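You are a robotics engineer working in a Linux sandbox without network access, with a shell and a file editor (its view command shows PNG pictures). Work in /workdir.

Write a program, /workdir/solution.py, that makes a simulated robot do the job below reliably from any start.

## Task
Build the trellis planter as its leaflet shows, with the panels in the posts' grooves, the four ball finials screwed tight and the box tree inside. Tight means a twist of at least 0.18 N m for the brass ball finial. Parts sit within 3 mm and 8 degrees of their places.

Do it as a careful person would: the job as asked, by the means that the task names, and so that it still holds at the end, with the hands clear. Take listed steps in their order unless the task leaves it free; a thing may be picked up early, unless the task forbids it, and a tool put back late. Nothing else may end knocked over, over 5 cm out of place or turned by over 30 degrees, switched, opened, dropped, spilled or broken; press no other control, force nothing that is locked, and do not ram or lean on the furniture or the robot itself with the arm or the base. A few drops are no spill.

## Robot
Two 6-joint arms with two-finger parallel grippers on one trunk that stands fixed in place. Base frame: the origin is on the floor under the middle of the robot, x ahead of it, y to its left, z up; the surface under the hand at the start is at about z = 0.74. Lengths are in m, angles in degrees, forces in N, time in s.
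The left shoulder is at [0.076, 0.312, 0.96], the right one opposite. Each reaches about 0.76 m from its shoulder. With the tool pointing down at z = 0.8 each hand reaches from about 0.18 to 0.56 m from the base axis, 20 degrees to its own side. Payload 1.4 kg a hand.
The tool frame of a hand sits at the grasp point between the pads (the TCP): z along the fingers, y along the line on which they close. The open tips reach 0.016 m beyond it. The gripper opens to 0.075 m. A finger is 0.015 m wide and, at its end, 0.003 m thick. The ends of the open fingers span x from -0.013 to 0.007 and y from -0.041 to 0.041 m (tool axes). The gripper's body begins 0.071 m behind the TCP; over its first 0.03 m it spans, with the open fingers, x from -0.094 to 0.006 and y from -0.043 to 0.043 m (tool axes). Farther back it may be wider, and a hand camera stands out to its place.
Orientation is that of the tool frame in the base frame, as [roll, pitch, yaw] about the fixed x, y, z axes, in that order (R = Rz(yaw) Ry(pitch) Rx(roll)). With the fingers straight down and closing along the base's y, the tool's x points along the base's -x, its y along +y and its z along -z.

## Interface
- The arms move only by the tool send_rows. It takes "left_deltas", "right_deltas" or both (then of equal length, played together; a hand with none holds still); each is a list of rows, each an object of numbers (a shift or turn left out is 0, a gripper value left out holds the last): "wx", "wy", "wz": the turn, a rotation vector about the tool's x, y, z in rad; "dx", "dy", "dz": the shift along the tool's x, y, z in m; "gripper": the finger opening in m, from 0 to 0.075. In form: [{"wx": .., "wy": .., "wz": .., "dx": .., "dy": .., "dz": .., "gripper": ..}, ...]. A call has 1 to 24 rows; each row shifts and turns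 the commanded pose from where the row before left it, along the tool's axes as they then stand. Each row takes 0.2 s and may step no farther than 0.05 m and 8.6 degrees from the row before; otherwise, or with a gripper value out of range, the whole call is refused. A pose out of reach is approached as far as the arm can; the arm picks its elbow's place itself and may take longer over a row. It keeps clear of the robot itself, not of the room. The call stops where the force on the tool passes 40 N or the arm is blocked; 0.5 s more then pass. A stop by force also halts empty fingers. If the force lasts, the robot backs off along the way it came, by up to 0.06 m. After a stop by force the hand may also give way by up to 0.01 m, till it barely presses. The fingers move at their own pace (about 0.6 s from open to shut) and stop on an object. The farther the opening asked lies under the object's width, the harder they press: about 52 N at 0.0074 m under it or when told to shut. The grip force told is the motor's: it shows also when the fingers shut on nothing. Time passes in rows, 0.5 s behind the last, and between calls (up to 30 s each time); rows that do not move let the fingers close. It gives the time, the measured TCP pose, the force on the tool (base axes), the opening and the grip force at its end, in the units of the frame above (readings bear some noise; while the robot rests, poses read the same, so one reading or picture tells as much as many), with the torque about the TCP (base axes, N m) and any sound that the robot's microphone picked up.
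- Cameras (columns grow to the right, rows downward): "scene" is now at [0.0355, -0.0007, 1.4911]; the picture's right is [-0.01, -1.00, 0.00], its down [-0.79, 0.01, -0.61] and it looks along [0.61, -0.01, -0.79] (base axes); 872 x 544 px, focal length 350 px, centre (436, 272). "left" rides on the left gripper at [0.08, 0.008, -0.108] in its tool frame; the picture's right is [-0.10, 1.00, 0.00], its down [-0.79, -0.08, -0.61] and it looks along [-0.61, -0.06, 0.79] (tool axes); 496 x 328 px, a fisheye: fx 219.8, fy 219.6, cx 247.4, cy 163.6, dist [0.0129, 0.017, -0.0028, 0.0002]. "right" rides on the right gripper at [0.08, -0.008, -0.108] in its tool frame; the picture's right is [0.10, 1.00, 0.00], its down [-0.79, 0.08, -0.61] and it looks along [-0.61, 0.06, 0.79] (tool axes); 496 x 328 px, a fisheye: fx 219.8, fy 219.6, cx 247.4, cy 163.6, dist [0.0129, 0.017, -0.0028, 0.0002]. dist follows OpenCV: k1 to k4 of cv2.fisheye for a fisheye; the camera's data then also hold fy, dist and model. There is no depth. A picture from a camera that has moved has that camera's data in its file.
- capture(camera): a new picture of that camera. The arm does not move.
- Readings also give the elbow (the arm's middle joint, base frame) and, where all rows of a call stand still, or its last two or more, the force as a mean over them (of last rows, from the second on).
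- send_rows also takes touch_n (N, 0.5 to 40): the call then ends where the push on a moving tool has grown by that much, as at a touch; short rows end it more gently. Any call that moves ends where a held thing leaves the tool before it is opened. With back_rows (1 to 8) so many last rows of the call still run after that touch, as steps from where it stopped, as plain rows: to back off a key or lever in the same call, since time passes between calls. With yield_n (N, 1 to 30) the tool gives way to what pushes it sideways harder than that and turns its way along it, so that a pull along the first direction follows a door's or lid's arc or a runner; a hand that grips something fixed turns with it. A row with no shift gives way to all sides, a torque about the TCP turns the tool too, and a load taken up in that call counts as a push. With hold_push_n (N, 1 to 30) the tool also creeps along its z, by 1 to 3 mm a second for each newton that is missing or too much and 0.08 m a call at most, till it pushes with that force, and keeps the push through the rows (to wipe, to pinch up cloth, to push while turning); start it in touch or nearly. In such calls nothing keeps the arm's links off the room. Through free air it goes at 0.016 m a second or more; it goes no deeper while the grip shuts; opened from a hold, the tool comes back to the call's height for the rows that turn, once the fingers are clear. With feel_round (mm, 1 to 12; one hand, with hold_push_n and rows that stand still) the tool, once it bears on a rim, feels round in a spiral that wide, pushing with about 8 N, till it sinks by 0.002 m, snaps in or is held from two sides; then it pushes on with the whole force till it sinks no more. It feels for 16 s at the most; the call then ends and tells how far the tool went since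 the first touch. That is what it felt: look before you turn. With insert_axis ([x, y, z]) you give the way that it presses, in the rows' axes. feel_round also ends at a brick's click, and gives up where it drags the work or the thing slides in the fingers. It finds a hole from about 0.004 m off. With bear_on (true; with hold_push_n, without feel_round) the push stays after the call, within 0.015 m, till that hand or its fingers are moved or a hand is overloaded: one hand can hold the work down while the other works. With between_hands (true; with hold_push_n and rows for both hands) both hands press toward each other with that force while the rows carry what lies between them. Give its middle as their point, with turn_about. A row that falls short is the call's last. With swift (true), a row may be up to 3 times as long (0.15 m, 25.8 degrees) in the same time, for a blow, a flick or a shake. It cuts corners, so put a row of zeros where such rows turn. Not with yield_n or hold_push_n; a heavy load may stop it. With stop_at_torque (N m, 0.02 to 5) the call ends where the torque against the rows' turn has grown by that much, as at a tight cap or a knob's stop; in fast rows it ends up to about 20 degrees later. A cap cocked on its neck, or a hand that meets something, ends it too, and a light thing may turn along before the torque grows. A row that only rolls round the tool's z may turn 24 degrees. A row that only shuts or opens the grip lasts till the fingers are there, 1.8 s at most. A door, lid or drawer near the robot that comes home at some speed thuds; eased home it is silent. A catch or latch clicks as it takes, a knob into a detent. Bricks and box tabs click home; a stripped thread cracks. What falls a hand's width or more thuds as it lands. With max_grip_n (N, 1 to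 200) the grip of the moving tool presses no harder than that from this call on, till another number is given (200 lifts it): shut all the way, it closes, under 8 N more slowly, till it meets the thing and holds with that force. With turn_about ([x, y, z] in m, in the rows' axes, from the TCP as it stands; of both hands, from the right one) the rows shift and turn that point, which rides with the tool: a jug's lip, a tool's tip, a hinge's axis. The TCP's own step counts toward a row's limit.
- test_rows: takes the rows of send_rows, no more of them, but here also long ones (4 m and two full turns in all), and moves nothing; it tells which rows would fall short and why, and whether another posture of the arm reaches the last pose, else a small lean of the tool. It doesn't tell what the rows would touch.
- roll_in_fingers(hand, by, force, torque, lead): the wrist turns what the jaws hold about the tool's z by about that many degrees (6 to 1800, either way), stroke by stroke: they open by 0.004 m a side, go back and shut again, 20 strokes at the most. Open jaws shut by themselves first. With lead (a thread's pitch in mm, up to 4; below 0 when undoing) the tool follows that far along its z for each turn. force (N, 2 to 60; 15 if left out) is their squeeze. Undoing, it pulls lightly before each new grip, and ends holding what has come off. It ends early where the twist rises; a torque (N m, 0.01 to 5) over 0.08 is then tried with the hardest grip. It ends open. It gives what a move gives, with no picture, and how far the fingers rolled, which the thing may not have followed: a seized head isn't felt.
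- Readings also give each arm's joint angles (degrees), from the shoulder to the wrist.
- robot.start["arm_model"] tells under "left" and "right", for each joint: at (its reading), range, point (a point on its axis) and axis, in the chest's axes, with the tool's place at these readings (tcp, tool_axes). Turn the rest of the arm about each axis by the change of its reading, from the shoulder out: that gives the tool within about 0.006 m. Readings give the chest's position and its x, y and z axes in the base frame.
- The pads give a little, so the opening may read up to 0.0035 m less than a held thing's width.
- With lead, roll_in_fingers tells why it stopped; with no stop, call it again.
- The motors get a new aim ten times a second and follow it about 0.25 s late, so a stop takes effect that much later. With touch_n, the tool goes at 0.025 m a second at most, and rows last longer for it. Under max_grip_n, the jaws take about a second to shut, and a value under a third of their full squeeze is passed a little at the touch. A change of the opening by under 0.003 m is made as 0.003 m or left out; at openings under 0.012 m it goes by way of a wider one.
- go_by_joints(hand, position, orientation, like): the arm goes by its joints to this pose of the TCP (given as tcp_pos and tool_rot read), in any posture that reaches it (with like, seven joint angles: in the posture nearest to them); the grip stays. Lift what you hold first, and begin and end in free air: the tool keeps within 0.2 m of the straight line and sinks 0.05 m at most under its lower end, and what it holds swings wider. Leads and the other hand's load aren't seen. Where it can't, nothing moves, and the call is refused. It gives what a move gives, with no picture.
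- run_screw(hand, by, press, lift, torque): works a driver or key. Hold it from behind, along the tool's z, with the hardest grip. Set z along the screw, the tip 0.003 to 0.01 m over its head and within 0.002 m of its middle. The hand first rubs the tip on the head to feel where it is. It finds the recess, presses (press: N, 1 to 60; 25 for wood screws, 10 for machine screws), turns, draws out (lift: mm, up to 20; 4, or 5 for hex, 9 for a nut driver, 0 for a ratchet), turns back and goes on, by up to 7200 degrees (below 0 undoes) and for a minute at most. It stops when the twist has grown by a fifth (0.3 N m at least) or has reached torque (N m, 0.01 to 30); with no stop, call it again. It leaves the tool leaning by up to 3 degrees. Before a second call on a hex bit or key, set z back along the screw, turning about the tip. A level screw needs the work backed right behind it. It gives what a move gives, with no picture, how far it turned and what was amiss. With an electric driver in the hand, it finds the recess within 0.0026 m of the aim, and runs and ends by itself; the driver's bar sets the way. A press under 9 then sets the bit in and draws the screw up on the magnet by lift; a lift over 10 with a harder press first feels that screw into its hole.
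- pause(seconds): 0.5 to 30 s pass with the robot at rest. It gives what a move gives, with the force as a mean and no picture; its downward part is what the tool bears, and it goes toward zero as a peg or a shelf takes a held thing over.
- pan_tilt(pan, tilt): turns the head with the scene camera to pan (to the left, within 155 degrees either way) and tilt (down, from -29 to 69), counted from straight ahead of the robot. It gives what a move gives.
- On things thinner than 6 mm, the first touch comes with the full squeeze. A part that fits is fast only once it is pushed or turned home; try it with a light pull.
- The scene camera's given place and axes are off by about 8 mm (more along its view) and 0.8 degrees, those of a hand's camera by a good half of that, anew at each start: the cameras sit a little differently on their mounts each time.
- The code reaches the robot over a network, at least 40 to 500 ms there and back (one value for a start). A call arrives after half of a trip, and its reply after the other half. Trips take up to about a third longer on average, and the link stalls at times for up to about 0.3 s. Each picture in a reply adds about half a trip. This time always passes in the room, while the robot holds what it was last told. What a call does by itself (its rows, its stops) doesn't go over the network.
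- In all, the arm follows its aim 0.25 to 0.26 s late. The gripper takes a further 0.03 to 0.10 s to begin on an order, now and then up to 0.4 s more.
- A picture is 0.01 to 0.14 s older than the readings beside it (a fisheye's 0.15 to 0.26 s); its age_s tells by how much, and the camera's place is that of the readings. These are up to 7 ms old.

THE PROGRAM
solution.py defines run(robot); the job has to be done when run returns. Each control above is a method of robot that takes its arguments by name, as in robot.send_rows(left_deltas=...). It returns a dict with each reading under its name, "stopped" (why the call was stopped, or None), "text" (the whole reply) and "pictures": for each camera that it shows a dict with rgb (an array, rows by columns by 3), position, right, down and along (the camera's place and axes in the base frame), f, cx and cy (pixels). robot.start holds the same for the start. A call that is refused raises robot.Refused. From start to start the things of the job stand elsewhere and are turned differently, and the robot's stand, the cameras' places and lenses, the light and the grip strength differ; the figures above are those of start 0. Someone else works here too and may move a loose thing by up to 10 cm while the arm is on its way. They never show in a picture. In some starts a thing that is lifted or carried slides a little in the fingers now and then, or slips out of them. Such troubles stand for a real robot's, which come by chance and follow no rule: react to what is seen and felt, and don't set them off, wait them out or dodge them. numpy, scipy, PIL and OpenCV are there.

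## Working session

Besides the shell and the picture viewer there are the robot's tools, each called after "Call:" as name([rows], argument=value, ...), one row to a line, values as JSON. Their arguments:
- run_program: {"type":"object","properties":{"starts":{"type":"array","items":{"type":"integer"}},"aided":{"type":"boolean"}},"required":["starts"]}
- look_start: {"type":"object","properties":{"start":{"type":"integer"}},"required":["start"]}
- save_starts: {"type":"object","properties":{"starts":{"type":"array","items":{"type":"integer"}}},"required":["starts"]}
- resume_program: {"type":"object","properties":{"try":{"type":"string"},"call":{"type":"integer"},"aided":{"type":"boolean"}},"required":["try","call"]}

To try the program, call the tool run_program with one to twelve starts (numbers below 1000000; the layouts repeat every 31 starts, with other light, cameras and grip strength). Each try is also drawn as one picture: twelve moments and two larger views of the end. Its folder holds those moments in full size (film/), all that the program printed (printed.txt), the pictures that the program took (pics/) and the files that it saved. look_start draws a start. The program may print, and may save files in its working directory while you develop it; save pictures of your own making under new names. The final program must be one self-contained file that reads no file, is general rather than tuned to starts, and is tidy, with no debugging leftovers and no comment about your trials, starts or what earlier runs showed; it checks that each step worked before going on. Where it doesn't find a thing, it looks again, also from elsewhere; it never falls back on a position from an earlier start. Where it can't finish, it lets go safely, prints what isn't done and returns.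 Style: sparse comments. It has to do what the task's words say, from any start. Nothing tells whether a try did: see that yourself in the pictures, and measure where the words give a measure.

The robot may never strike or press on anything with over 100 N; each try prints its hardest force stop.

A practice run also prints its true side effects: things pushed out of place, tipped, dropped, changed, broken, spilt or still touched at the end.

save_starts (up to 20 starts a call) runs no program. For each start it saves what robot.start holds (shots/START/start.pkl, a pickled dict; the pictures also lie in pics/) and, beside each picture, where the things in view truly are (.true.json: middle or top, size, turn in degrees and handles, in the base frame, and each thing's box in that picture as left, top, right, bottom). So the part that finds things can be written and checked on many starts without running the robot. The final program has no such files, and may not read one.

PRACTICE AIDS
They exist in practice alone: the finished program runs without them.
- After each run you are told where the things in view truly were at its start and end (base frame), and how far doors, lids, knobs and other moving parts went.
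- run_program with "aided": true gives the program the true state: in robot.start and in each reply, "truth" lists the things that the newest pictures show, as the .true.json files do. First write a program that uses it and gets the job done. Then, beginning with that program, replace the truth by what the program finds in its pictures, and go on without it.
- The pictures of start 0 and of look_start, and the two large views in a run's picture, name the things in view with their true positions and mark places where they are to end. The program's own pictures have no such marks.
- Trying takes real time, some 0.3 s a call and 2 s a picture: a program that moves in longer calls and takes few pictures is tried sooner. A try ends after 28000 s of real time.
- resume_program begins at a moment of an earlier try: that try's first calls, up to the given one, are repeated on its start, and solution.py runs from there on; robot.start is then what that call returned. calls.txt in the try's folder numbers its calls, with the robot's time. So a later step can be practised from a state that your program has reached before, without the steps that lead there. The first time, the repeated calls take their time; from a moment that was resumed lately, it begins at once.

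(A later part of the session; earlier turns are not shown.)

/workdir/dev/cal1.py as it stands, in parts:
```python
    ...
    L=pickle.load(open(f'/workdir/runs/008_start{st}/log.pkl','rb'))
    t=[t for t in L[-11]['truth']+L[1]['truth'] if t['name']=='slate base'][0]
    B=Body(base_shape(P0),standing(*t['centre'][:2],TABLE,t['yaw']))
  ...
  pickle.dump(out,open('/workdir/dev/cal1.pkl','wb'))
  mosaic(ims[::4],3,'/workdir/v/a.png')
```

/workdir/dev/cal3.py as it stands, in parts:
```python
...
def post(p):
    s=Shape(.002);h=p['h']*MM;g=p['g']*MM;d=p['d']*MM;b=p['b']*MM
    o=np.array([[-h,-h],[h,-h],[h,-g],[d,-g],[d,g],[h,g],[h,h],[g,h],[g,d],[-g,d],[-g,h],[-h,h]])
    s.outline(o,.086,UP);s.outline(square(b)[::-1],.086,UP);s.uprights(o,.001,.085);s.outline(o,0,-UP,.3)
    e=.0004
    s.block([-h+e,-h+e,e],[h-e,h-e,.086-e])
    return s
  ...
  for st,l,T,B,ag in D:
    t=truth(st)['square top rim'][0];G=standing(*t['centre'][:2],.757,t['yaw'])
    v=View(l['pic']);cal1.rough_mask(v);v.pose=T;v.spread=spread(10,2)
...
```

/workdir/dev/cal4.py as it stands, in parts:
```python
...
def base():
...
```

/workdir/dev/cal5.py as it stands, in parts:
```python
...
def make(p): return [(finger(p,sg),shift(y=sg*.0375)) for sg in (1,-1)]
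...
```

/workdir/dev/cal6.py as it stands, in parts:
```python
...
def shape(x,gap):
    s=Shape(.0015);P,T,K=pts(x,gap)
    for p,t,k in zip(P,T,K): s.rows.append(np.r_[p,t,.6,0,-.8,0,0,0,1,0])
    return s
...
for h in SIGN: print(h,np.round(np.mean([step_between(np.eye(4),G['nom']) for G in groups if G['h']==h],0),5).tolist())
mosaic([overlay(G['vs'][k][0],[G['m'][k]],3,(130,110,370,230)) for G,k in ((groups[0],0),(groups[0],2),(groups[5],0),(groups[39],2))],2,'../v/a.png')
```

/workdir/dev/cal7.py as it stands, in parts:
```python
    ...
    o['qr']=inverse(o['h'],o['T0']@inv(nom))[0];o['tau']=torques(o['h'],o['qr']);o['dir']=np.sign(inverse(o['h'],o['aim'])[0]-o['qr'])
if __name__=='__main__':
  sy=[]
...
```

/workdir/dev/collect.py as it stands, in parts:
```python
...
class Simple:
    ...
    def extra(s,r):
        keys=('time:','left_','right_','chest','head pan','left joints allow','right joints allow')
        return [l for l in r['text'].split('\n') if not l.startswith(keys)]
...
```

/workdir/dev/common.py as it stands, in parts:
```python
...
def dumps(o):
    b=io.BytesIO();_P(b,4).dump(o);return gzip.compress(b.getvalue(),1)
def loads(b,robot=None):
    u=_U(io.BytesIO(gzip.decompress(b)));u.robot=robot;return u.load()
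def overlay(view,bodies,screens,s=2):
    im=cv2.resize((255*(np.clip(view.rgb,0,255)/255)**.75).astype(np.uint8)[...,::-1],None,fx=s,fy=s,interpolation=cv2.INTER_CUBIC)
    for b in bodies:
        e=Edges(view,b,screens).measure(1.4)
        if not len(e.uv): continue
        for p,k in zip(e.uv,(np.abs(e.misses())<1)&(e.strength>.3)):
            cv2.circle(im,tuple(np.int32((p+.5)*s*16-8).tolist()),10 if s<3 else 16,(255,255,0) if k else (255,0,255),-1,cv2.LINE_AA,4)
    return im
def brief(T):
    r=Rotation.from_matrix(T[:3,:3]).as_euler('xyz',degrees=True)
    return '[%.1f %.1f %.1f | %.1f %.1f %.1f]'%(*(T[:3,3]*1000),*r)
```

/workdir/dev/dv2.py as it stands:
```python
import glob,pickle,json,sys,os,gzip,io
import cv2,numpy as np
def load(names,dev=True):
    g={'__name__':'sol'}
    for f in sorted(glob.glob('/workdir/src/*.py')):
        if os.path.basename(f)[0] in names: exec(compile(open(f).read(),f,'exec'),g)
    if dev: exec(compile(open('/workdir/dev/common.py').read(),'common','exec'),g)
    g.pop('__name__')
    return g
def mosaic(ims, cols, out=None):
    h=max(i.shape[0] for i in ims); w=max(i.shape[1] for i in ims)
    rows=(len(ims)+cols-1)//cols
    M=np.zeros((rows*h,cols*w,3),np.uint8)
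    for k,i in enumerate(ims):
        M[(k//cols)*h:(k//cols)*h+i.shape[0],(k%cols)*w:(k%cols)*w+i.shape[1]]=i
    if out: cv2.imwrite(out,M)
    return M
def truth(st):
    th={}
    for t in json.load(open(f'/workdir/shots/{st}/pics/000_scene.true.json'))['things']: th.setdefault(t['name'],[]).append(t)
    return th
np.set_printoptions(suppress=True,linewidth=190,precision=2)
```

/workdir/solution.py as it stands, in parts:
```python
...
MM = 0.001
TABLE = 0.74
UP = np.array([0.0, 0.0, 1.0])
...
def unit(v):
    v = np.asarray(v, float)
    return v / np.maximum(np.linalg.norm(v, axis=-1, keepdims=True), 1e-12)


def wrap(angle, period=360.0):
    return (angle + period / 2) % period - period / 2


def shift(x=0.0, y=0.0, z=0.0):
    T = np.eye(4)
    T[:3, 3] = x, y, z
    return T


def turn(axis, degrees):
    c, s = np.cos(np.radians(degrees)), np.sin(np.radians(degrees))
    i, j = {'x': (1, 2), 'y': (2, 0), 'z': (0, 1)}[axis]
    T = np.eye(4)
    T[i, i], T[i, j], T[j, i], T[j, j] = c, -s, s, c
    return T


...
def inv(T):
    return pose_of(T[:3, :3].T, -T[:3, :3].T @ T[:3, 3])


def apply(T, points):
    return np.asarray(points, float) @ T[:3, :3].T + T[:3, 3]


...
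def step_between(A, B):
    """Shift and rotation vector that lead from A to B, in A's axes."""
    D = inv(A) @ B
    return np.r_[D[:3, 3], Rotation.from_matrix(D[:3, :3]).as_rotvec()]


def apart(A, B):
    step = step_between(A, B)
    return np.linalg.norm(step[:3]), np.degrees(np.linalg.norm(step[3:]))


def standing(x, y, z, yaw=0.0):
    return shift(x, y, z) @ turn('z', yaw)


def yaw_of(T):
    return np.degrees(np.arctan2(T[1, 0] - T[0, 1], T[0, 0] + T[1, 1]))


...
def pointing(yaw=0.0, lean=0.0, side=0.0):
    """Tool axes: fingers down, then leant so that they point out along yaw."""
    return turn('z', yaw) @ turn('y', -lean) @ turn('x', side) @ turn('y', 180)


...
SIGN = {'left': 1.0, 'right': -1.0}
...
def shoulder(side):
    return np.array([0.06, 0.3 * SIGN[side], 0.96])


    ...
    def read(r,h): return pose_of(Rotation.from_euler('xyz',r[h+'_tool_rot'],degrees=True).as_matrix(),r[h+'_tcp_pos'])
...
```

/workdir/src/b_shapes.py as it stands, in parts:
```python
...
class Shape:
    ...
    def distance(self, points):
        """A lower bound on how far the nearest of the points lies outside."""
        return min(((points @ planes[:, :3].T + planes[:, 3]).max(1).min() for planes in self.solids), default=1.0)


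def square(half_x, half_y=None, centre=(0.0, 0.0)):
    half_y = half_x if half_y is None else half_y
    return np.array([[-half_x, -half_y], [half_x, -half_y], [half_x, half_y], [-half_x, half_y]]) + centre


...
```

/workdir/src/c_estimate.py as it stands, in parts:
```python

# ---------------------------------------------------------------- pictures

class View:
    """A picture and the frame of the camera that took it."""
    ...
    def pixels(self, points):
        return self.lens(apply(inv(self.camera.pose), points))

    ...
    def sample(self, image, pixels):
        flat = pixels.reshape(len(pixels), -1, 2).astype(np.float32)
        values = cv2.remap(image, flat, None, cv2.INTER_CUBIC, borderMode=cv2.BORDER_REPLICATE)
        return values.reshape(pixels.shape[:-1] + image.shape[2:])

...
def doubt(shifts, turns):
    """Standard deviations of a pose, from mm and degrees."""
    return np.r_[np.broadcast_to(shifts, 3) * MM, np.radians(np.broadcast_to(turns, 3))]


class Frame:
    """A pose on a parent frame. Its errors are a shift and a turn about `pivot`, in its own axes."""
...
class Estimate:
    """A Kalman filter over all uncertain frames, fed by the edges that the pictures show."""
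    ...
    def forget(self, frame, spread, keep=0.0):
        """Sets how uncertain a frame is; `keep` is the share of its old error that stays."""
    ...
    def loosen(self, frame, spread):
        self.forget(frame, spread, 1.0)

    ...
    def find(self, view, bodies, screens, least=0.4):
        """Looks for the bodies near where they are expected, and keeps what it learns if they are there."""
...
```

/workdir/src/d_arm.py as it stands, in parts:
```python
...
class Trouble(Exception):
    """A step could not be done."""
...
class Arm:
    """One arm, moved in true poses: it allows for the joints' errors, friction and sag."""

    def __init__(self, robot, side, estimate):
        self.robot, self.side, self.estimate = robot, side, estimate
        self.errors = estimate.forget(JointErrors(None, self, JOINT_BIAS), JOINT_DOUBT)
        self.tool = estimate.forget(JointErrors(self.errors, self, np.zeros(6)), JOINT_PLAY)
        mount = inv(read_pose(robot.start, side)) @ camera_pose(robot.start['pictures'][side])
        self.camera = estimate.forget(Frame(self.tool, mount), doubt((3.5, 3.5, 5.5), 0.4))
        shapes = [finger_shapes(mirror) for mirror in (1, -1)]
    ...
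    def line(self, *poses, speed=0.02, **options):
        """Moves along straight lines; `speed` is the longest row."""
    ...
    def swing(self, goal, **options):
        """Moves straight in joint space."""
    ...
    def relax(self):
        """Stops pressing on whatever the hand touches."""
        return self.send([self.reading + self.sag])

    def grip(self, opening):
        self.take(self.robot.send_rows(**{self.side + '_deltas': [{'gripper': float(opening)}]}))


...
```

```bash
cd /workdir; cat > src/f_job.py <<'E'


# ---------------------------------------------------------------- the work cell

PARKED = {side: shift(0.25, 0.46 * sign, 0.98) @ pointing(25 * sign) for side, sign in SIGN.items()}
TRAVEL_FLOOR = TABLE + 0.165
NUDGE = doubt((1.0, 1.0, 0), (0, 0, 0.6))


def raised(pose, height):
    return shift(z=height) @ pose


def bearing(side, point):
    offset = point - shoulder(side)
    return np.degrees(np.arctan2(offset[1], offset[0]))


class Cell:
    """The robot and what it knows of the things on the table."""

    def __init__(self, robot):
        self.robot, self.estimate, self.things = robot, Estimate(), []
        self.arms = {side: Arm(robot, side, self.estimate) for side in SIGN}

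    def add(self, kind, parent, local, spread, pivot=(0.0, 0.0, 0.0)):
        thing = self.estimate.forget(Frame(parent, local, SHAPES[kind], pivot), spread)
        self.things.append(thing)
        return thing

    def look(self, arm, *groups, least=0.4):
        view = View(self.robot.capture(camera=arm.side)['pictures'][arm.side], arm.camera)
        return [self.estimate.find(view, group, self.things + arm.bulk, least) for group in groups]

    def calibrate(self, arm):
        """Finds where the hand's camera really sits, from its own fingers."""
        for opening in (FULL_OPENING, 30 * MM, 50 * MM):
            arm.grip(opening)
            view = View(self.robot.capture(camera=arm.side)['pictures'][arm.side], arm.camera)
            self.estimate.find(view, arm.outlines, ())

    def room(self, arm, pose, opening, ignore=()):
        """How far the hand, at this pose, stays from the things and the table."""
        points = np.vstack([apply(t.pose, t.shape.skin) for t in self.things if t not in ignore and t is not arm.held])
        points = points[np.linalg.norm(points - pose[:3, 3], axis=1) < 0.22]
        places = [shift(y=opening / 2), shift(y=-opening / 2), np.eye(4), arm.housing.local]
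        least = 1.0
        for piece, place in zip([*arm.bulk, arm.housing], places):
            if len(points):
                least = min(least, piece.shape.distance(apply(inv(pose @ place), points)))
            if piece not in arm.fingers:
                least = min(least, apply(pose @ place, piece.shape.skin)[:, 2].min() - TABLE)
        return least

    def overhead(self, arm, pose):
        """A pose near this one at which the hand and its load clear the planter."""
        points = [apply(pose @ piece.local, piece.shape.skin) for piece in (*arm.bulk, arm.housing, arm.held) if piece]
        pose = raised(pose, max(TRAVEL_FLOOR - np.vstack(points)[:, 2].min(), 0))
        inward = unit((shoulder(arm.side) - pose[:3, 3]) * [1, 1, 0]) * 5 * MM
        for _ in range(40):
            if arm.margin(pose) > 5:
                break
            pose = shift(*inward) @ pose
        return pose

    def rise(self, arm):
        high = self.overhead(arm, arm.pose)
        if apart(high, arm.pose)[0] > 8 * MM:
            arm.line(high)

    def travel(self, arm, goal, opening=None):
        self.rise(arm)
        high = self.overhead(arm, goal)
        arm.swing(high, opening=opening)
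        if apart(high, goal)[0] > 0:
            arm.line(goal)

    def park(self, arm):
        if apart(arm.pose, PARKED[arm.side])[0] > 0.03:
            self.travel(arm, PARKED[arm.side])

    def choose(self, options):
        """The best of (cost, choice) pairs."""
        cost, choice = min(options, key=lambda option: option[0], default=(np.inf, None))
        if cost >= UNFIT:
            raise Trouble('the hand cannot get at it')
        return choice

    def strain(self, arm, poses, opening=None, ignore=()):
        """A cost for tool poses that are near the limits of reach or close to other things."""
        margin = min(arm.margin(pose) for pose in poses)
        if margin < 2.5:
            return UNFIT
        cost = max(16 - margin, 0) ** 2 / 16
        if opening is not None:
            room = min(self.room(arm, pose, opening, ignore) for pose in poses) / MM
            cost += UNFIT if room < 1 else max(14 - room, 0) ** 2 / 6
        return cost


UNFIT = 1000.0
E
cat > src/g_build.py <<'E'


# ---------------------------------------------------------------- the job

BUILD_SPOT = np.array([0.29, 0.0])


def corner(index, height, yaw=0.0):
    """A pose on one of the base's rods; a post at yaw 0 has its grooves facing its neighbours."""
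    return turn('z', 90 * index) @ standing(-ROD_OFFSET, -ROD_OFFSET, height, yaw)


def side_of(index):
    return turn('z', 90 * index) @ standing(0, -ROD_OFFSET, SLAB_TOP)


class Builder(Cell):

    def planter(self):
        return [self.base] + [thing for thing in self.things if thing.parent is self.base]

    def plan_slide(self):
        """A way for the base across the table to where both hands reach all over it."""
        others = np.vstack([apply(t.pose, t.shape.skin) for t in self.things if t not in self.planter()])
        x0, y0, yaw0 = *self.base.at[:2], yaw_of(self.base.pose)
        states = np.array(list(itertools.product(np.arange(-12, 13) * 0.01, np.arange(-4, 5) * 8.0))) + [y0, yaw0]
        change = np.abs(states[:, None] - states[None]) / [0.01, 8.0]
        effort = np.where((change <= [2.1, 1.1]).all(2), 0.3 * (change ** 2).sum(2), UNFIT)
        cost, routes, ends = effort[len(states) // 2] * UNFIT, [[self.base.pose]] * len(states), []
        for x in np.arange(x0 - 0.02, 0.2, -0.02):
            poses = [standing(x, y, TABLE, yaw) for y, yaw in states]
            room = np.array([self.table_room(pose, others) for pose in poses]) / MM
            total = cost[None] + effort
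            routes = [routes[i] + [pose] for i, pose in zip(total.argmin(1), poses)]
            cost = total.min(1) + np.maximum(22 - room, 0) ** 2 / 20
            final = cost + (np.hypot(x - BUILD_SPOT[0], states[:, 0] - BUILD_SPOT[1]) / 0.01) ** 2
            ends.append((final.min(), routes[final.argmin()]))
        return self.choose(ends)

    def table_room(self, pose, others):
        near = np.abs(apply(inv(pose), others)[:, :2]).max(1).min() - 76 * MM
        return min(near, self.table_margin(apply(pose, np.c_[square(76 * MM), np.zeros(4)])).min())

    def slide_base(self):
        route = self.plan_slide()
        options = []
        for arm, rod, quarter, lean in itertools.product(self.arms.values(), range(4), range(4), (20, 25, 30, 35, 40)):
            hold = corner(rod, 88 * MM) @ pointing(90 * quarter, lean)
            poses = [pose @ hold for pose in route[::4] + route[-1:]]
            cost = self.strain(arm, [raised(poses[0], 0.06)]) + self.strain(arm, poses[:1], 0.03)
            if cost < UNFIT:
                cost += self.strain(arm, poses, 0.03, [self.base]) + poses[0][0, 3] * 100 + lean / 10
                options.append((cost, (arm, hold)))
        arm, hold = self.choose(options)
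        self.travel(arm, raised(self.base.pose @ hold, 0.09), 0.04)
        self.look(arm, [self.base])
        arm.line(raised(self.base.pose @ hold, 0.06))
        self.look(arm, [self.base])
        arm.line(self.base.pose @ hold)
        self.look(arm, [self.base])
        arm.grip(0)
        hold = inv(self.base.pose) @ arm.pose
        for pose in route[2::2] + route[-1:]:
            arm.line(pose @ hold, speed=0.01, free=False, relax=False)
            print('drag', brief(inv(pose @ hold) @ arm.pose), arm.gap, truth_of('slate base'))
        arm.relax()
        self.base.local = arm.pose @ inv(hold)
        self.base.local = standing(*self.base.at[:2], TABLE, yaw_of(self.base.pose))
        self.estimate.loosen(self.base, doubt((8, 8, 0), (0, 0, 6)))
        arm.grip(0.04)
        self.look(arm, [self.base])
        arm.line(raised(self.base.pose @ hold, 0.06))
        self.look(arm, [self.base])
        self.park(arm)

    def take(self, arm, part, hold, opening, company, spread):
        """Picks a part up; `hold` is the tool's pose in the part's frame."""
        self.travel(arm, raised(part.pose @ hold, 0.05), opening)
        self.look(arm, company)
        arm.line(raised(part.pose @ hold, 0.028))
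        self.look(arm, company)
        arm.line(part.pose @ hold)
        print('at grip', brief(inv(part.pose @ hold) @ arm.pose))
        arm.grip(0)
        local = inv(arm.pose) @ part.pose
        part.parent, part.local, arm.held = arm.tool, inv(hold), part
        part.pivot = shift(*hold[:3, 3])
        self.estimate.forget(part, spread)
        arm.line(raised(arm.pose, 0.025), speed=0.01)
        self.look(arm, [part])
        print('in hand', brief(hold @ part.local), 'expected', brief(hold @ local), arm.gap)

    def insert(self, arm, part, seat, entry, release):
        def goal(height):
            return raised(self.base.pose @ seat, height) @ inv(part.local)
        self.travel(arm, goal(entry + 0.02))
        self.estimate.loosen(self.base, NUDGE)
        self.look(arm, self.planter(), [part])
        for attempt in range(5):
            arm.line(goal(entry + 0.008))
            self.look(arm, self.planter(), [part])
            print('hover', brief(inv(self.base.pose @ seat) @ part.pose), truth_of(part, self.base))
            arm.line(goal(entry - 0.008), free=False)
            miss = inv(self.base.pose @ seat) @ part.pose
            print('stroke', brief(miss), truth_of(part, self.base))
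            if miss[2, 3] < entry - 0.004:
                break
            self.look(arm, self.planter(), [part])
            print('blocked', brief(inv(self.base.pose @ seat) @ part.pose))
            arm.line(goal(entry + 0.015))
        else:
            raise Trouble('it does not go in')
        for height in np.linspace(entry - 0.008, release, 5)[1:]:
            arm.line(goal(height), free=False, speed=0.01)
            print('down', height, brief(inv(self.base.pose @ seat) @ part.pose))
        arm.relax()
        arm.grip(arm.gap + 0.016)
        part.parent, part.local, arm.held = self.base, seat, None
        part.pivot = np.eye(4)
        self.estimate.forget(part, doubt((0.3, 0.3, 2), (0.2, 0.2, 2)))
        self.estimate.loosen(self.base, NUDGE)
        arm.line(raised(arm.pose, 0.045))
        self.look(arm, self.planter())
        print('seated', brief(inv(seat) @ part.local), truth_of(part, self.base))

    def set_post(self, post):
        arm, options = self.arms['left'], []
        for index, quarter, lean in itertools.product(self.open_corners, range(4), (10, 15, 20, 25, 30, 35)):
            hold = shift(z=POST_LENGTH - 7 * MM) @ pointing(90 * quarter, lean) @ shift(x=3 * MM)
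            cost = self.strain(arm, [raised(post.pose @ hold, h) for h in (0, 0.05)], 0.042, [post])
            place = self.base.pose @ corner(index, SLAB_TOP) @ hold
            if cost < UNFIT:
                cost += self.strain(arm, [raised(place, STUD_TOP - SLAB_TOP + 0.02)])
                for release in (0.002, 0.008, 0.014) if cost < UNFIT else ():
                    total = cost + self.strain(arm, [raised(place, release)], 0.04) + lean / 5 + release * 500
                    options.append((total + 3 * abs(wrap(yaw_of(place) - yaw_of(post.pose @ hold) + 20)) / 10, (index, hold, release, lean)))
        index, hold, release, lean = self.choose(options)
        print('post plan', index, lean, release)
        company = [t for t in self.posts + self.panels if t.parent is self.rack]
        self.take(arm, post, hold, 0.042, company, doubt(1.0, 1.2))
        self.insert(arm, post, corner(index, SLAB_TOP), STUD_TOP - SLAB_TOP, release)
        self.open_corners.remove(index)

    def set_panel(self, panel):
        arm, options = self.arms['left'], []
        for index, half, lean, slant in itertools.product(self.open_sides, range(2), (0, 10, 20), (0, 3, 6, 8, 10, 12)):
            hold = shift(z=PANEL_HEIGHT - 3 * MM) @ pointing(180 * half, lean) @ shift(x=8 * MM)
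            away = np.sign((panel.at - shoulder(arm.side)) @ panel.pose[:3, 1])
            grasp = shift(z=PANEL_HEIGHT - 10 * MM) @ turn('x', away * slant) @ shift(z=10 * MM - PANEL_HEIGHT) @ hold
            cost = self.strain(arm, [raised(panel.pose @ grasp, h) for h in (0, 0.028)], 0.03, [panel]) + 4 * slant
            for flip in (0, 180) if cost < UNFIT else ():
                seat = side_of(index) @ turn('z', flip)
                place = self.base.pose @ seat @ hold
                total = cost + self.strain(arm, [raised(place, POST_LENGTH + 0.02)]) + lean / 5
                if total < UNFIT:
                    options.append((total + self.strain(arm, [place], 0.024), (index, seat, hold, grasp, lean, slant)))
        index, seat, hold, grasp, lean, slant = self.choose(options)
        print('panel plan', index, lean, slant)
        company = [t for t in self.panels if t.parent is self.rack] + [self.rack]
        self.take(arm, panel, hold, 0.03, company, doubt((1.5, 0.4, 1.5), (0.5, 1.5, 0.5)))
        self.insert(arm, panel, seat, POST_LENGTH, 0.001)
        self.open_sides.remove(index)

    def prepare(self):
        for arm in self.arms.values():
            self.park(arm)
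            self.calibrate(arm)
        self.survey()
        self.open_corners, self.open_sides = [0, 1, 2, 3], [0, 1, 2, 3]

    def steps(self):
        yield 'prepare', self.prepare
        yield 'base', self.slide_base
        for i in range(4):
            yield f'post {i + 1}', lambda i=i: self.set_post(self.posts[i])
        for i in range(4):
            yield f'panel {i + 1}', lambda i=i: self.set_panel(self.panels[i])
E
cat > dev/hooks.py <<'E'

import traceback
_G={'truth':{}}
class _Rec:
    def __init__(s,robot):
        s._r=robot;s.start=robot.start;s.Refused=robot.Refused;s.n=0
    def __getattr__(s,name):
        f=getattr(s._r,name)
        def call(**k):
            r=f(**k);s.n+=1
            ex=[l for l in r.get('text','').split('\n') if l and not l.startswith(('time:','left_','right_','chest','head pan','left joints allow','right joints allow'))]
            if name!='capture' and (ex or r.get('stopped')): print('   !!',s.n,name,r.get('stopped'),ex)
            if r.get('truth') is not None: _G['truth']=r['truth']
            _G['last']=r
            return r
        return call
def truth_of(thing,base=None):
    if not _G['truth']: return ''
    if isinstance(thing,str): return [(t['centre'],t['yaw'],t['tilt']) for t in _G['truth'] if t['name']==thing]
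    kind=[k for k,s in SHAPES.items() if s is thing.shape][0]
    h={'post':.043,'panel':.0425,'rim':.005,'finial':.0165,'tree':.0975,'base':.0665}[kind]
    c=apply(thing.pose,[0,0,h]);T=[t for t in _G['truth'] if kind in t['name']]
    if not T: return ''
    t=min(T,key=lambda t:np.linalg.norm(t['centre']-c))
    b=[t for t in _G['truth'] if t['name']=='slate base']
    if base is None or not b: return 'TRUE %s yaw %s tilt %s'%(t['centre'],t['yaw'],t['tilt'])
    B=standing(*b[0]['centre'][:2],TABLE+h,b[0]['yaw'])
    return 'TRUE %s yaw %.0f tilt %s'%(np.round(apply(inv(B),t['centre'])*1000,1),wrap(t['yaw']-b[0]['yaw'],90),t['tilt'])
_find=Estimate.find
def _find2(self,view,bodies,screens,least=0.4):
    job=_G['job'];_G['k']=_G.get('k',0)+1
    blob=dumps((job,view.camera,bodies,screens))
    before=[inv(view.camera.pose)@b.pose for b in bodies[:1]];t0=_time.process_time()
    a=_find(self,view,bodies,screens,least)
    kinds='+'.join(sorted({([k for k,s in SHAPES.items() if s is b.shape]+['finger'])[0] for b in bodies}))
    d=step_between(before[0]@bodies[0].pivot,inv(view.camera.pose)@bodies[0].pose@bodies[0].pivot)
    print('   look %d call %d %s %.2f moved %s %s (%.1fs)'%(_G['k'],job.robot.n,kinds,a,np.round(d[:3]*1000,1),np.round(np.degrees(d[3:]),1),_time.process_time()-t0))
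    pickle.dump(dict(blob=blob,after=dumps((job,view.camera,bodies,screens)),png=cv2.imencode('.png',view.rgb.astype(np.uint8))[1],focal=view.focal,centre=view.centre,dist=view.dist,truth=_G['truth'],kinds=kinds,a=a),open('look%03d.pkl'%_G['k'],'wb'))
    return a
Estimate.find=_find2
_follow=Arm.follow
_moves=[]
def _follow2(self,path,**k):
    start=self.joints;sag,fr=self.sag.copy(),self.friction.copy()
    r=_follow(self,path,**k)
    _moves.append(dict(side=self.side,start=start,path=np.array(path),end=self.joints,sag=sag,friction=fr,k=k,n=_G['job'].robot.n,held=None if self.held is None else [n for n,s in SHAPES.items() if s is self.held.shape][0],force=np.r_[_G['last'][self.side+'_force'],_G['last'][self.side+'_moment']]))
    return r
Arm.follow=_follow2
def _truth_survey(self):
    th={}
    for t in self.robot.capture(camera='scene')['truth']: th.setdefault(t['name'],[]).append(t)
    rng=np.random.default_rng(0);flat=doubt((8,8,.3),(.1,.1,2))
    def P(t,z=TABLE,dy=0): return standing(*(np.array(t['centre'][:2])+rng.normal(0,.004,2)),z,t['yaw']+dy)
    self.base=self.add('base',None,P(th['slate base'][0]),flat)
    p=th['trellis panel'];c=np.mean([t['centre'] for t in p],0)
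    self.rack=self.add('rack',None,P(dict(centre=c,yaw=p[0]['yaw']),dy=90)@shift(y=-.13),flat)
    self.posts=[self.add('post',self.rack,standing((k-1.5)*.058,0,.008,90*k-90),doubt((.5,.5,.2),(.2,.2,1))) for k in range(4)]
    self.panels=[self.add('panel',self.rack,standing((k-1.5)*.058,.13,.0097,-90),doubt((.5,.5,.3),(1,.2,.5))) for k in range(4)]
    R=P(th['square top rim'][0])
    self.rest=self.add('rest',None,R,flat*0);self.rim=self.add('rim',None,raised(R,.017),flat)
    self.finials=[self.add('finial',None,P(t),doubt((8,8,.2),0)) for t in th['brass ball finial']]
    self.tree=self.add('tree',None,P(th['potted box tree'][0]),doubt((8,8,.2),0))
if not hasattr(Builder,'survey'):
    Builder.survey=_truth_survey
    Builder.table_margin=lambda self,p:p[:,0]-.19
def run(robot):
    np.set_printoptions(suppress=True,linewidth=200,precision=3)
    rec=_Rec(robot)
    if RESUME:
        job,rec.n,first=loads(base64.b64decode(RESUME),rec);_G['k']=500
    else: job,first=Builder(rec),None
    _G['job']=job
    try:
        for name,step in job.steps():
            if first and name!=first: continue
            first=None
            print('==',name,'call',rec.n);open('state_%s.bin'%name.replace(' ',''),'wb').write(dumps((job,rec.n,name)))
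            if name==STOP: break
            step()
        else: open('state_end.bin','wb').write(dumps((job,rec.n,'end')));print('== end call',rec.n)
    except Exception: traceback.print_exc(file=__import__('sys').stdout)
    for a in job.arms.values(): print(a.side,'errors',a.errors.local,'friction',a.friction,'sag',a.sag)
    pickle.dump(_moves,open('moves.pkl','wb'))
E
cat > dev/make.py <<'E'
"""make.py [stop] [state file] : dev build; make.py final : clean build"""
import sys,glob,base64
src=''.join(open(f).read() for f in sorted(glob.glob('/workdir/src/*.py')))
if sys.argv[1:2]==['final']: open('/workdir/solution.py','w').write(src);sys.exit()
stop=sys.argv[1] if len(sys.argv)>1 else ''
res=base64.b64encode(open(sys.argv[2],'rb').read()).decode() if len(sys.argv)>2 else ''
src+=open('/workdir/dev/common.py').read()+'\nSTOP=%r\nRESUME=%r\n'%(stop,res)+open('/workdir/dev/hooks.py').read()
open('/workdir/solution.py','w').write(src);compile(src,'s','exec')
E
cat > dev/show.py <<'E'
"""show.py run k1 k2 ... [-s scale] [-b x0,y0,x1,y1] [-c cols] [-r refit] [-n no overlay]"""
from dv2 import *
import argparse
globals().update(load('abcdefg'))
def get(run,k,which='after'):
    d=pickle.load(open(glob.glob(f'/workdir/runs/{run}*')[0]+'/look%03d.pkl'%k,'rb'))
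    job,cam,bodies,screens=loads(d[which])
    pic=dict(rgb=cv2.imdecode(d['png'],1),f=d['focal'][0],fy=d['focal'][1],cx=d['centre'][0]+.5,cy=d['centre'][1]+.5,dist=d['dist'])
    return job,View(pic,cam),bodies,screens,d
if __name__=='__main__':
    p=argparse.ArgumentParser();p.add_argument('run');p.add_argument('k',nargs='+',type=int);p.add_argument('-s',type=float,default=1.5);p.add_argument('-b');p.add_argument('-c',type=int,default=2);p.add_argument('-r',action='store_true');p.add_argument('-n',action='store_true');p.add_argument('-p',action='store_true')
    a=p.parse_args();ims=[]
    for k in a.k:
        job,v,bodies,screens,d=get(a.run,k,'blob' if a.r or a.p else 'after')
        if a.r: print(k,job.estimate.find(v,bodies,screens),d['a'])
        im=overlay(v,[] if a.n else bodies,screens,a.s)
        if a.b:
            b=[int(float(x)*a.s) for x in a.b.split(',')];im=im[b[1]:b[3],b[0]:b[2]].copy()
        cv2.putText(im,'%d %.2f'%(k,d['a']),(4,16),0,.55,(0,255,255),1,cv2.LINE_AA);ims.append(im)
    mosaic(ims,min(a.c,len(ims)),'/workdir/v/a.png')
E
python dev/make.py "post 2"
```

```text
(no output)
```

Call:
run_program(starts=[19], aided=true)

```text
start 19: the program ran to its end; ended at 108 s after 61 calls; force stops 0; side effects: none; picture: runs/011_start19/film.png
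truly, at the start (base frame, m): slate base middle [0.51, -0.007, 0.807], turned -92.0 degrees; grooved corner post middle [0.379, 0.192, 0.791], turned -83.0 degrees; trellis panel middle [0.364, 0.321, 0.792], turned -83.0 degrees; grooved corner post middle [0.437, 0.199, 0.791], turned 7.0 degrees; trellis panel middle [0.422, 0.328, 0.792], turned -83.0 degrees; grooved corner post middle [0.494, 0.205, 0.791], turned 97.0 degrees; trellis panel middle [0.48, 0.335, 0.792], turned -83.0 degrees; grooved corner post middle [0.552, 0.212, 0.791], turned -173.0 degrees; trellis panel middle [0.537, 0.341, 0.792], turned -83.0 degrees; square top rim middle [0.424, -0.192, 0.762], turned -97.0 degrees; potted box tree middle [0.616, -0.243, 0.838], turned -77.0 degrees; brass ball finial middle [0.291, -0.273, 0.756], turned -100.0 degrees; brass ball finial middle [0.522, -0.369, 0.756], turned -76.0 degrees; brass ball finial middle [0.399, -0.337, 0.756], turned -57.0 degrees; brass ball finial middle [0.517, -0.308, 0.756], turned -94.0 degrees; panel rack middle [0.457, 0.277, 0.753], turned -83.0 degrees
truly, at the end (base frame, m): slate base middle [0.332, -0.021, 0.807], turned -103.0 degrees; grooved corner post middle [0.29, 0.047, 0.809], turned -103.0 degrees; trellis panel middle [0.364, 0.321, 0.792], turned -83.0 degrees; grooved corner post middle [0.437, 0.199, 0.791], turned 7.0 degrees; trellis panel middle [0.422, 0.328, 0.792], turned -83.0 degrees; grooved corner post middle [0.494, 0.205, 0.791], turned 97.0 degrees; trellis panel middle [0.48, 0.335, 0.792], turned -83.0 degrees; grooved corner post middle [0.552, 0.212, 0.791], turned -173.0 degrees; trellis panel middle [0.537, 0.341, 0.792], turned -83.0 degrees; square top rim middle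 [0.424, -0.192, 0.762], turned -97.0 degrees; potted box tree middle [0.616, -0.243, 0.838], turned -77.0 degrees; brass ball finial middle [0.291, -0.273, 0.756], turned -100.0 degrees; brass ball finial middle [0.522, -0.369, 0.756], turned -76.0 degrees; brass ball finial middle [0.399, -0.337, 0.756], turned -57.0 degrees; brass ball finial middle [0.517, -0.308, 0.756], turned -94.0 degrees; rim rest middle [0.424, -0.192, 0.748], turned -97.0 degrees
0. ] (0.0s)
   look 6 call 14 finger 0.96 moved [-0.1  0.   0.2] [ 0.  -0.1  0. ] (0.0s)
== base call 15
   look 7 call 19 base 0.88 moved [-0.1 -0.4  1.6] [-0.4 -0.4  0.3] (0.6s)
   look 8 call 21 base 0.87 moved [ 0.6 -0.7 -0.1] [-0. -0.  0.] (0.2s)
   look 9 call 23 base 0.86 moved [ 1.5 -2.3  0.2] [ 0.1 -0.1  0.1] (0.2s)
drag [-28.6 3.5 9.7 | -0.3 -6.3 1.4] 0.0077 [([0.502, -0.01, 0.807], -94.0, 0)]
drag [-27.6 0.7 9.2 | 0.4 -6.5 2.6] 0.0077 [([0.465, -0.016, 0.807], -96.0, 0)]
drag [-27.7 -0.7 8.6 | 0.8 -6.0 3.0] 0.0077 [([0.426, -0.018, 0.807], -97.0, 0)]
drag [-28.2 -0.2 8.1 | 0.9 -6.1 3.2] 0.0077 [([0.387, -0.018, 0.807], -97.0, 0)]
drag [-26.8 -0.0 6.7 | 1.0 -6.1 3.4] 0.0077 [([0.345, -0.018, 0.807], -98.0, 0)]
drag [-29.2 -6.2 7.3 | 2.1 -6.9 5.0] 0.0081 [([0.332, -0.021, 0.807], -103.0, 0)]
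   look 10 call 33 base 0.77 moved [ 3.5 -6.7  1.9] [-0.3 -0.  -3.7] (0.3s)
   look 11 call 35 base 0.80 moved [ 0.   3.1 -1. ] [ 0.3 -0.1 -0.3] (0.2s)
== post 1 call 37
post plan 0 10 0.002
   look 12 call 40 panel+post 0.96 moved [-0.2 -1.  -6.7] [1.6 0.7 0.3] (1.1s)
   look 13 call 42 panel+post 0.93 moved [-1.   0.1  0.1] [0.1 0.1 0.1] (0.6s)
at grip [0.4 0.2 0.1 | -0.1 0.2 0.0]
   look 14 call 46 post 0.78 moved [-0.1  0.5 -0. ] [ 0.  -0.3  0.1] (0.2s)
in hand [0.2 0.6 -0.0 | 0.0 -0.3 0.1] expected [0.3 0.7 0.3 | 0.1 -0.1 -0.0] 0.0232
   look 15 call 50 base 0.80 moved [ 5.2 -2.2  5.5] [ 0.7 -0.8 -0. ] (0.3s)
   look 16 call 50 post 0.76 moved [ 0.   0.1 -0.2] [-0.  0. -0.] (0.0s)
   look 17 call 52 base 0.84 moved [-0.7 -0.6  0.5] [-0.1  0.  -0. ] (0.2s)
   look 18 call 52 post 0.75 moved [ 0.   0.1 -0.1] [-0.1  0.1  0. ] (0.0s)
hover [0.1 0.5 121.5 | -0.3 0.2 -0.2] TRUE [-55.8 -56.  144. ] yaw 0 tilt 0
stroke [0.4 0.3 107.0 | -0.0 -0.0 -0.1] TRUE [-56.6 -57.2 129. ] yaw 0 tilt 0
down 0.08075000000000002 [0.8 0.8 81.5 | 0.1 -0.2 -0.0]
down 0.05450000000000001 [0.8 0.9 55.0 | 0.2 -0.2 -0.0]
down 0.028249999999999997 [0.4 0.4 28.8 | 0.4 -0.3 -0.0]
down 0.002 [0.4 0.4 5.7 | 0.0 -0.1 0.1]
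   look 19 call 61 base+post 0.86 moved [ 0.5 -0.1  2.3] [-0.1 -0.1  0.1] (0.3s)
seated [-0.0 0.0 2.0 | -0.0 -0.0 0.2] TRUE [-56.8 -56.2  26. ] yaw 0 tilt 0
== post 2 call 61
left errors [-0.741  0.376  0.631  0.386 -1.037 -0.52 ] friction [0.4   1.146 1.099 0.858 0.691 0.618] sag [ 0.018 -0.062 -0.311  0.004  0.026 -0.044]
right errors [ 0.304  0.805  0.842 -1.813 -0.075  0.587] friction [0.364 1.203 0.975 0.84  0.677 0.53 ] sag [ 0.006  0.219 -0.209 -0.016  0.042  0.012]
```

```bash
cd /workdir; python dev/show.py 011 9 13 18 19 -s 1.6
```

```text
(no output)
```

View /workdir/v/a.png

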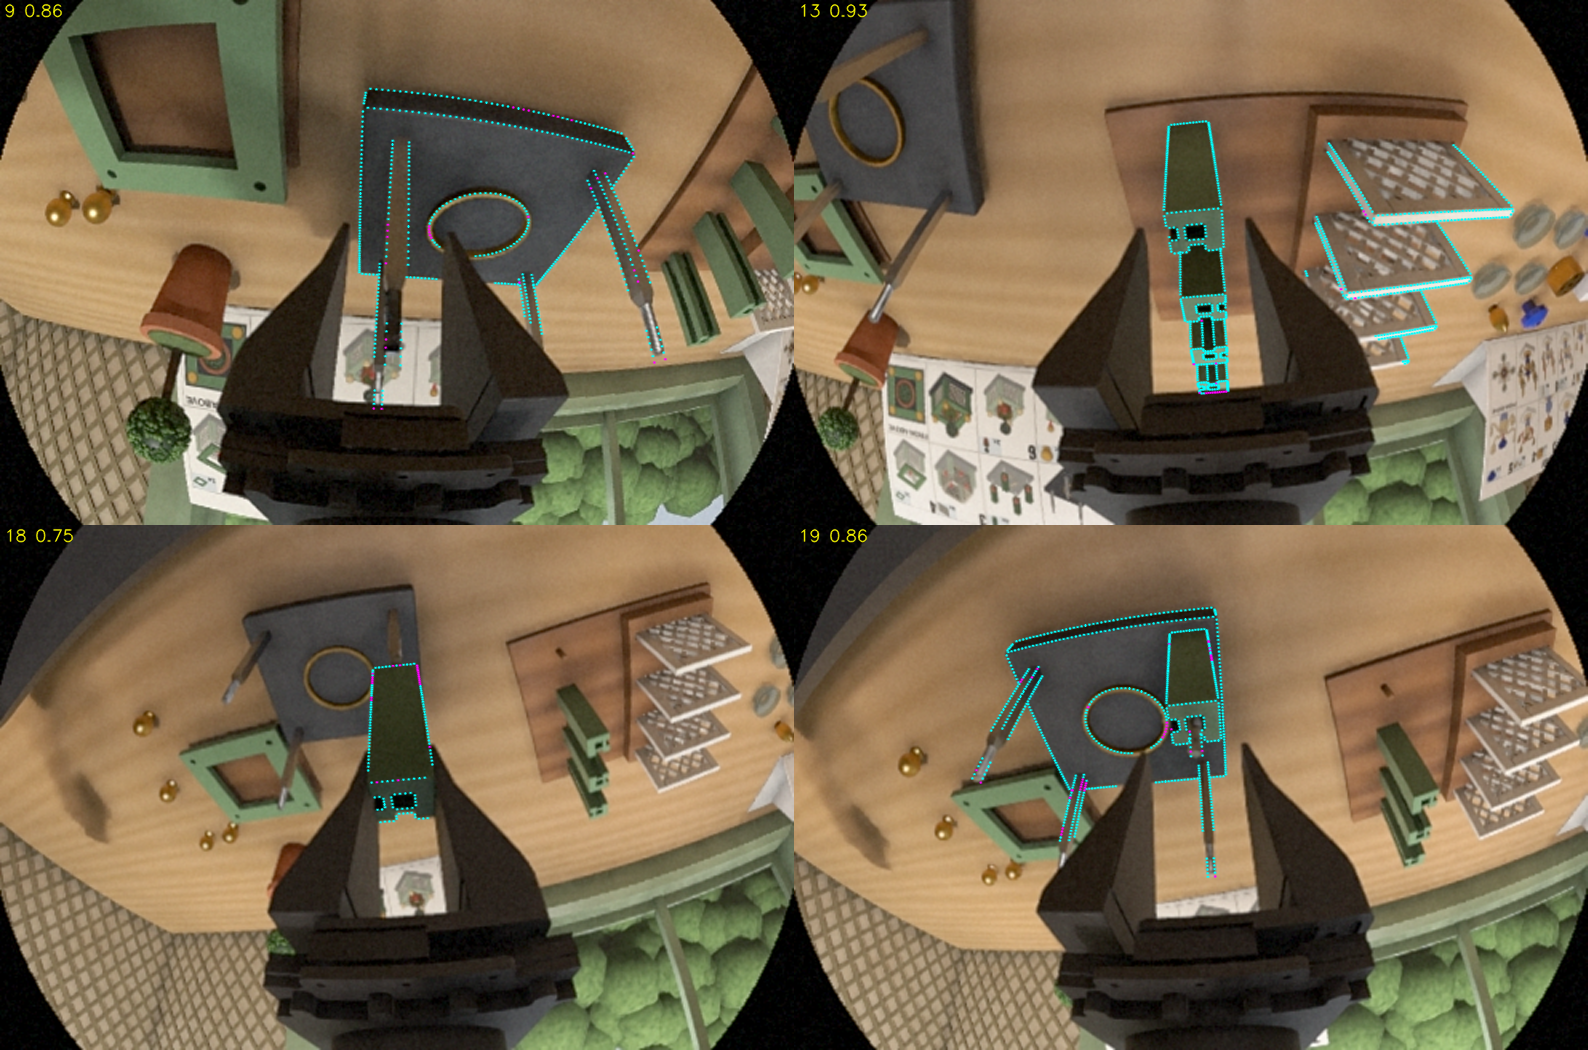

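```bash
cd /workdir; cat > dev/t1.py <<'E'
from show import *
ims=[]
for k in (7,8,9,10,11,15,19):
    job,v,bodies,screens,d=get('011',k)
    B=job.base.pose;eye=v.camera.at
    for i in np.argsort([np.linalg.norm(apply(B@corner(i,.1),[0,0,0])-eye) for i in range(4)])[:2]:
        c=(B@corner(i,0))[:3,3];u=unit(np.cross(c-eye,UP))
        Z,U=np.meshgrid(np.arange(145,-10,-.25)*MM,np.arange(-13,13,.25)*MM,indexing='ij')
        im=(255*(v.sample(v.rgb,v.pixels(c+Z[...,None]*UP+U[...,None]*u)).clip(0,255)/255)**.7).astype(np.uint8)[...,::-1].copy()
        for z in range(0,141,10):
            cv2.line(im,(0,(145-z)*4),(10,(145-z)*4),(0,255,255));cv2.putText(im,str(z),(10,(145-z)*4+4),0,.35,(0,255,255))
        ims.append(im)
mosaic(ims,14,'../v/a.png')
E
cd dev; python t1.py
```

```text
(no output)
```

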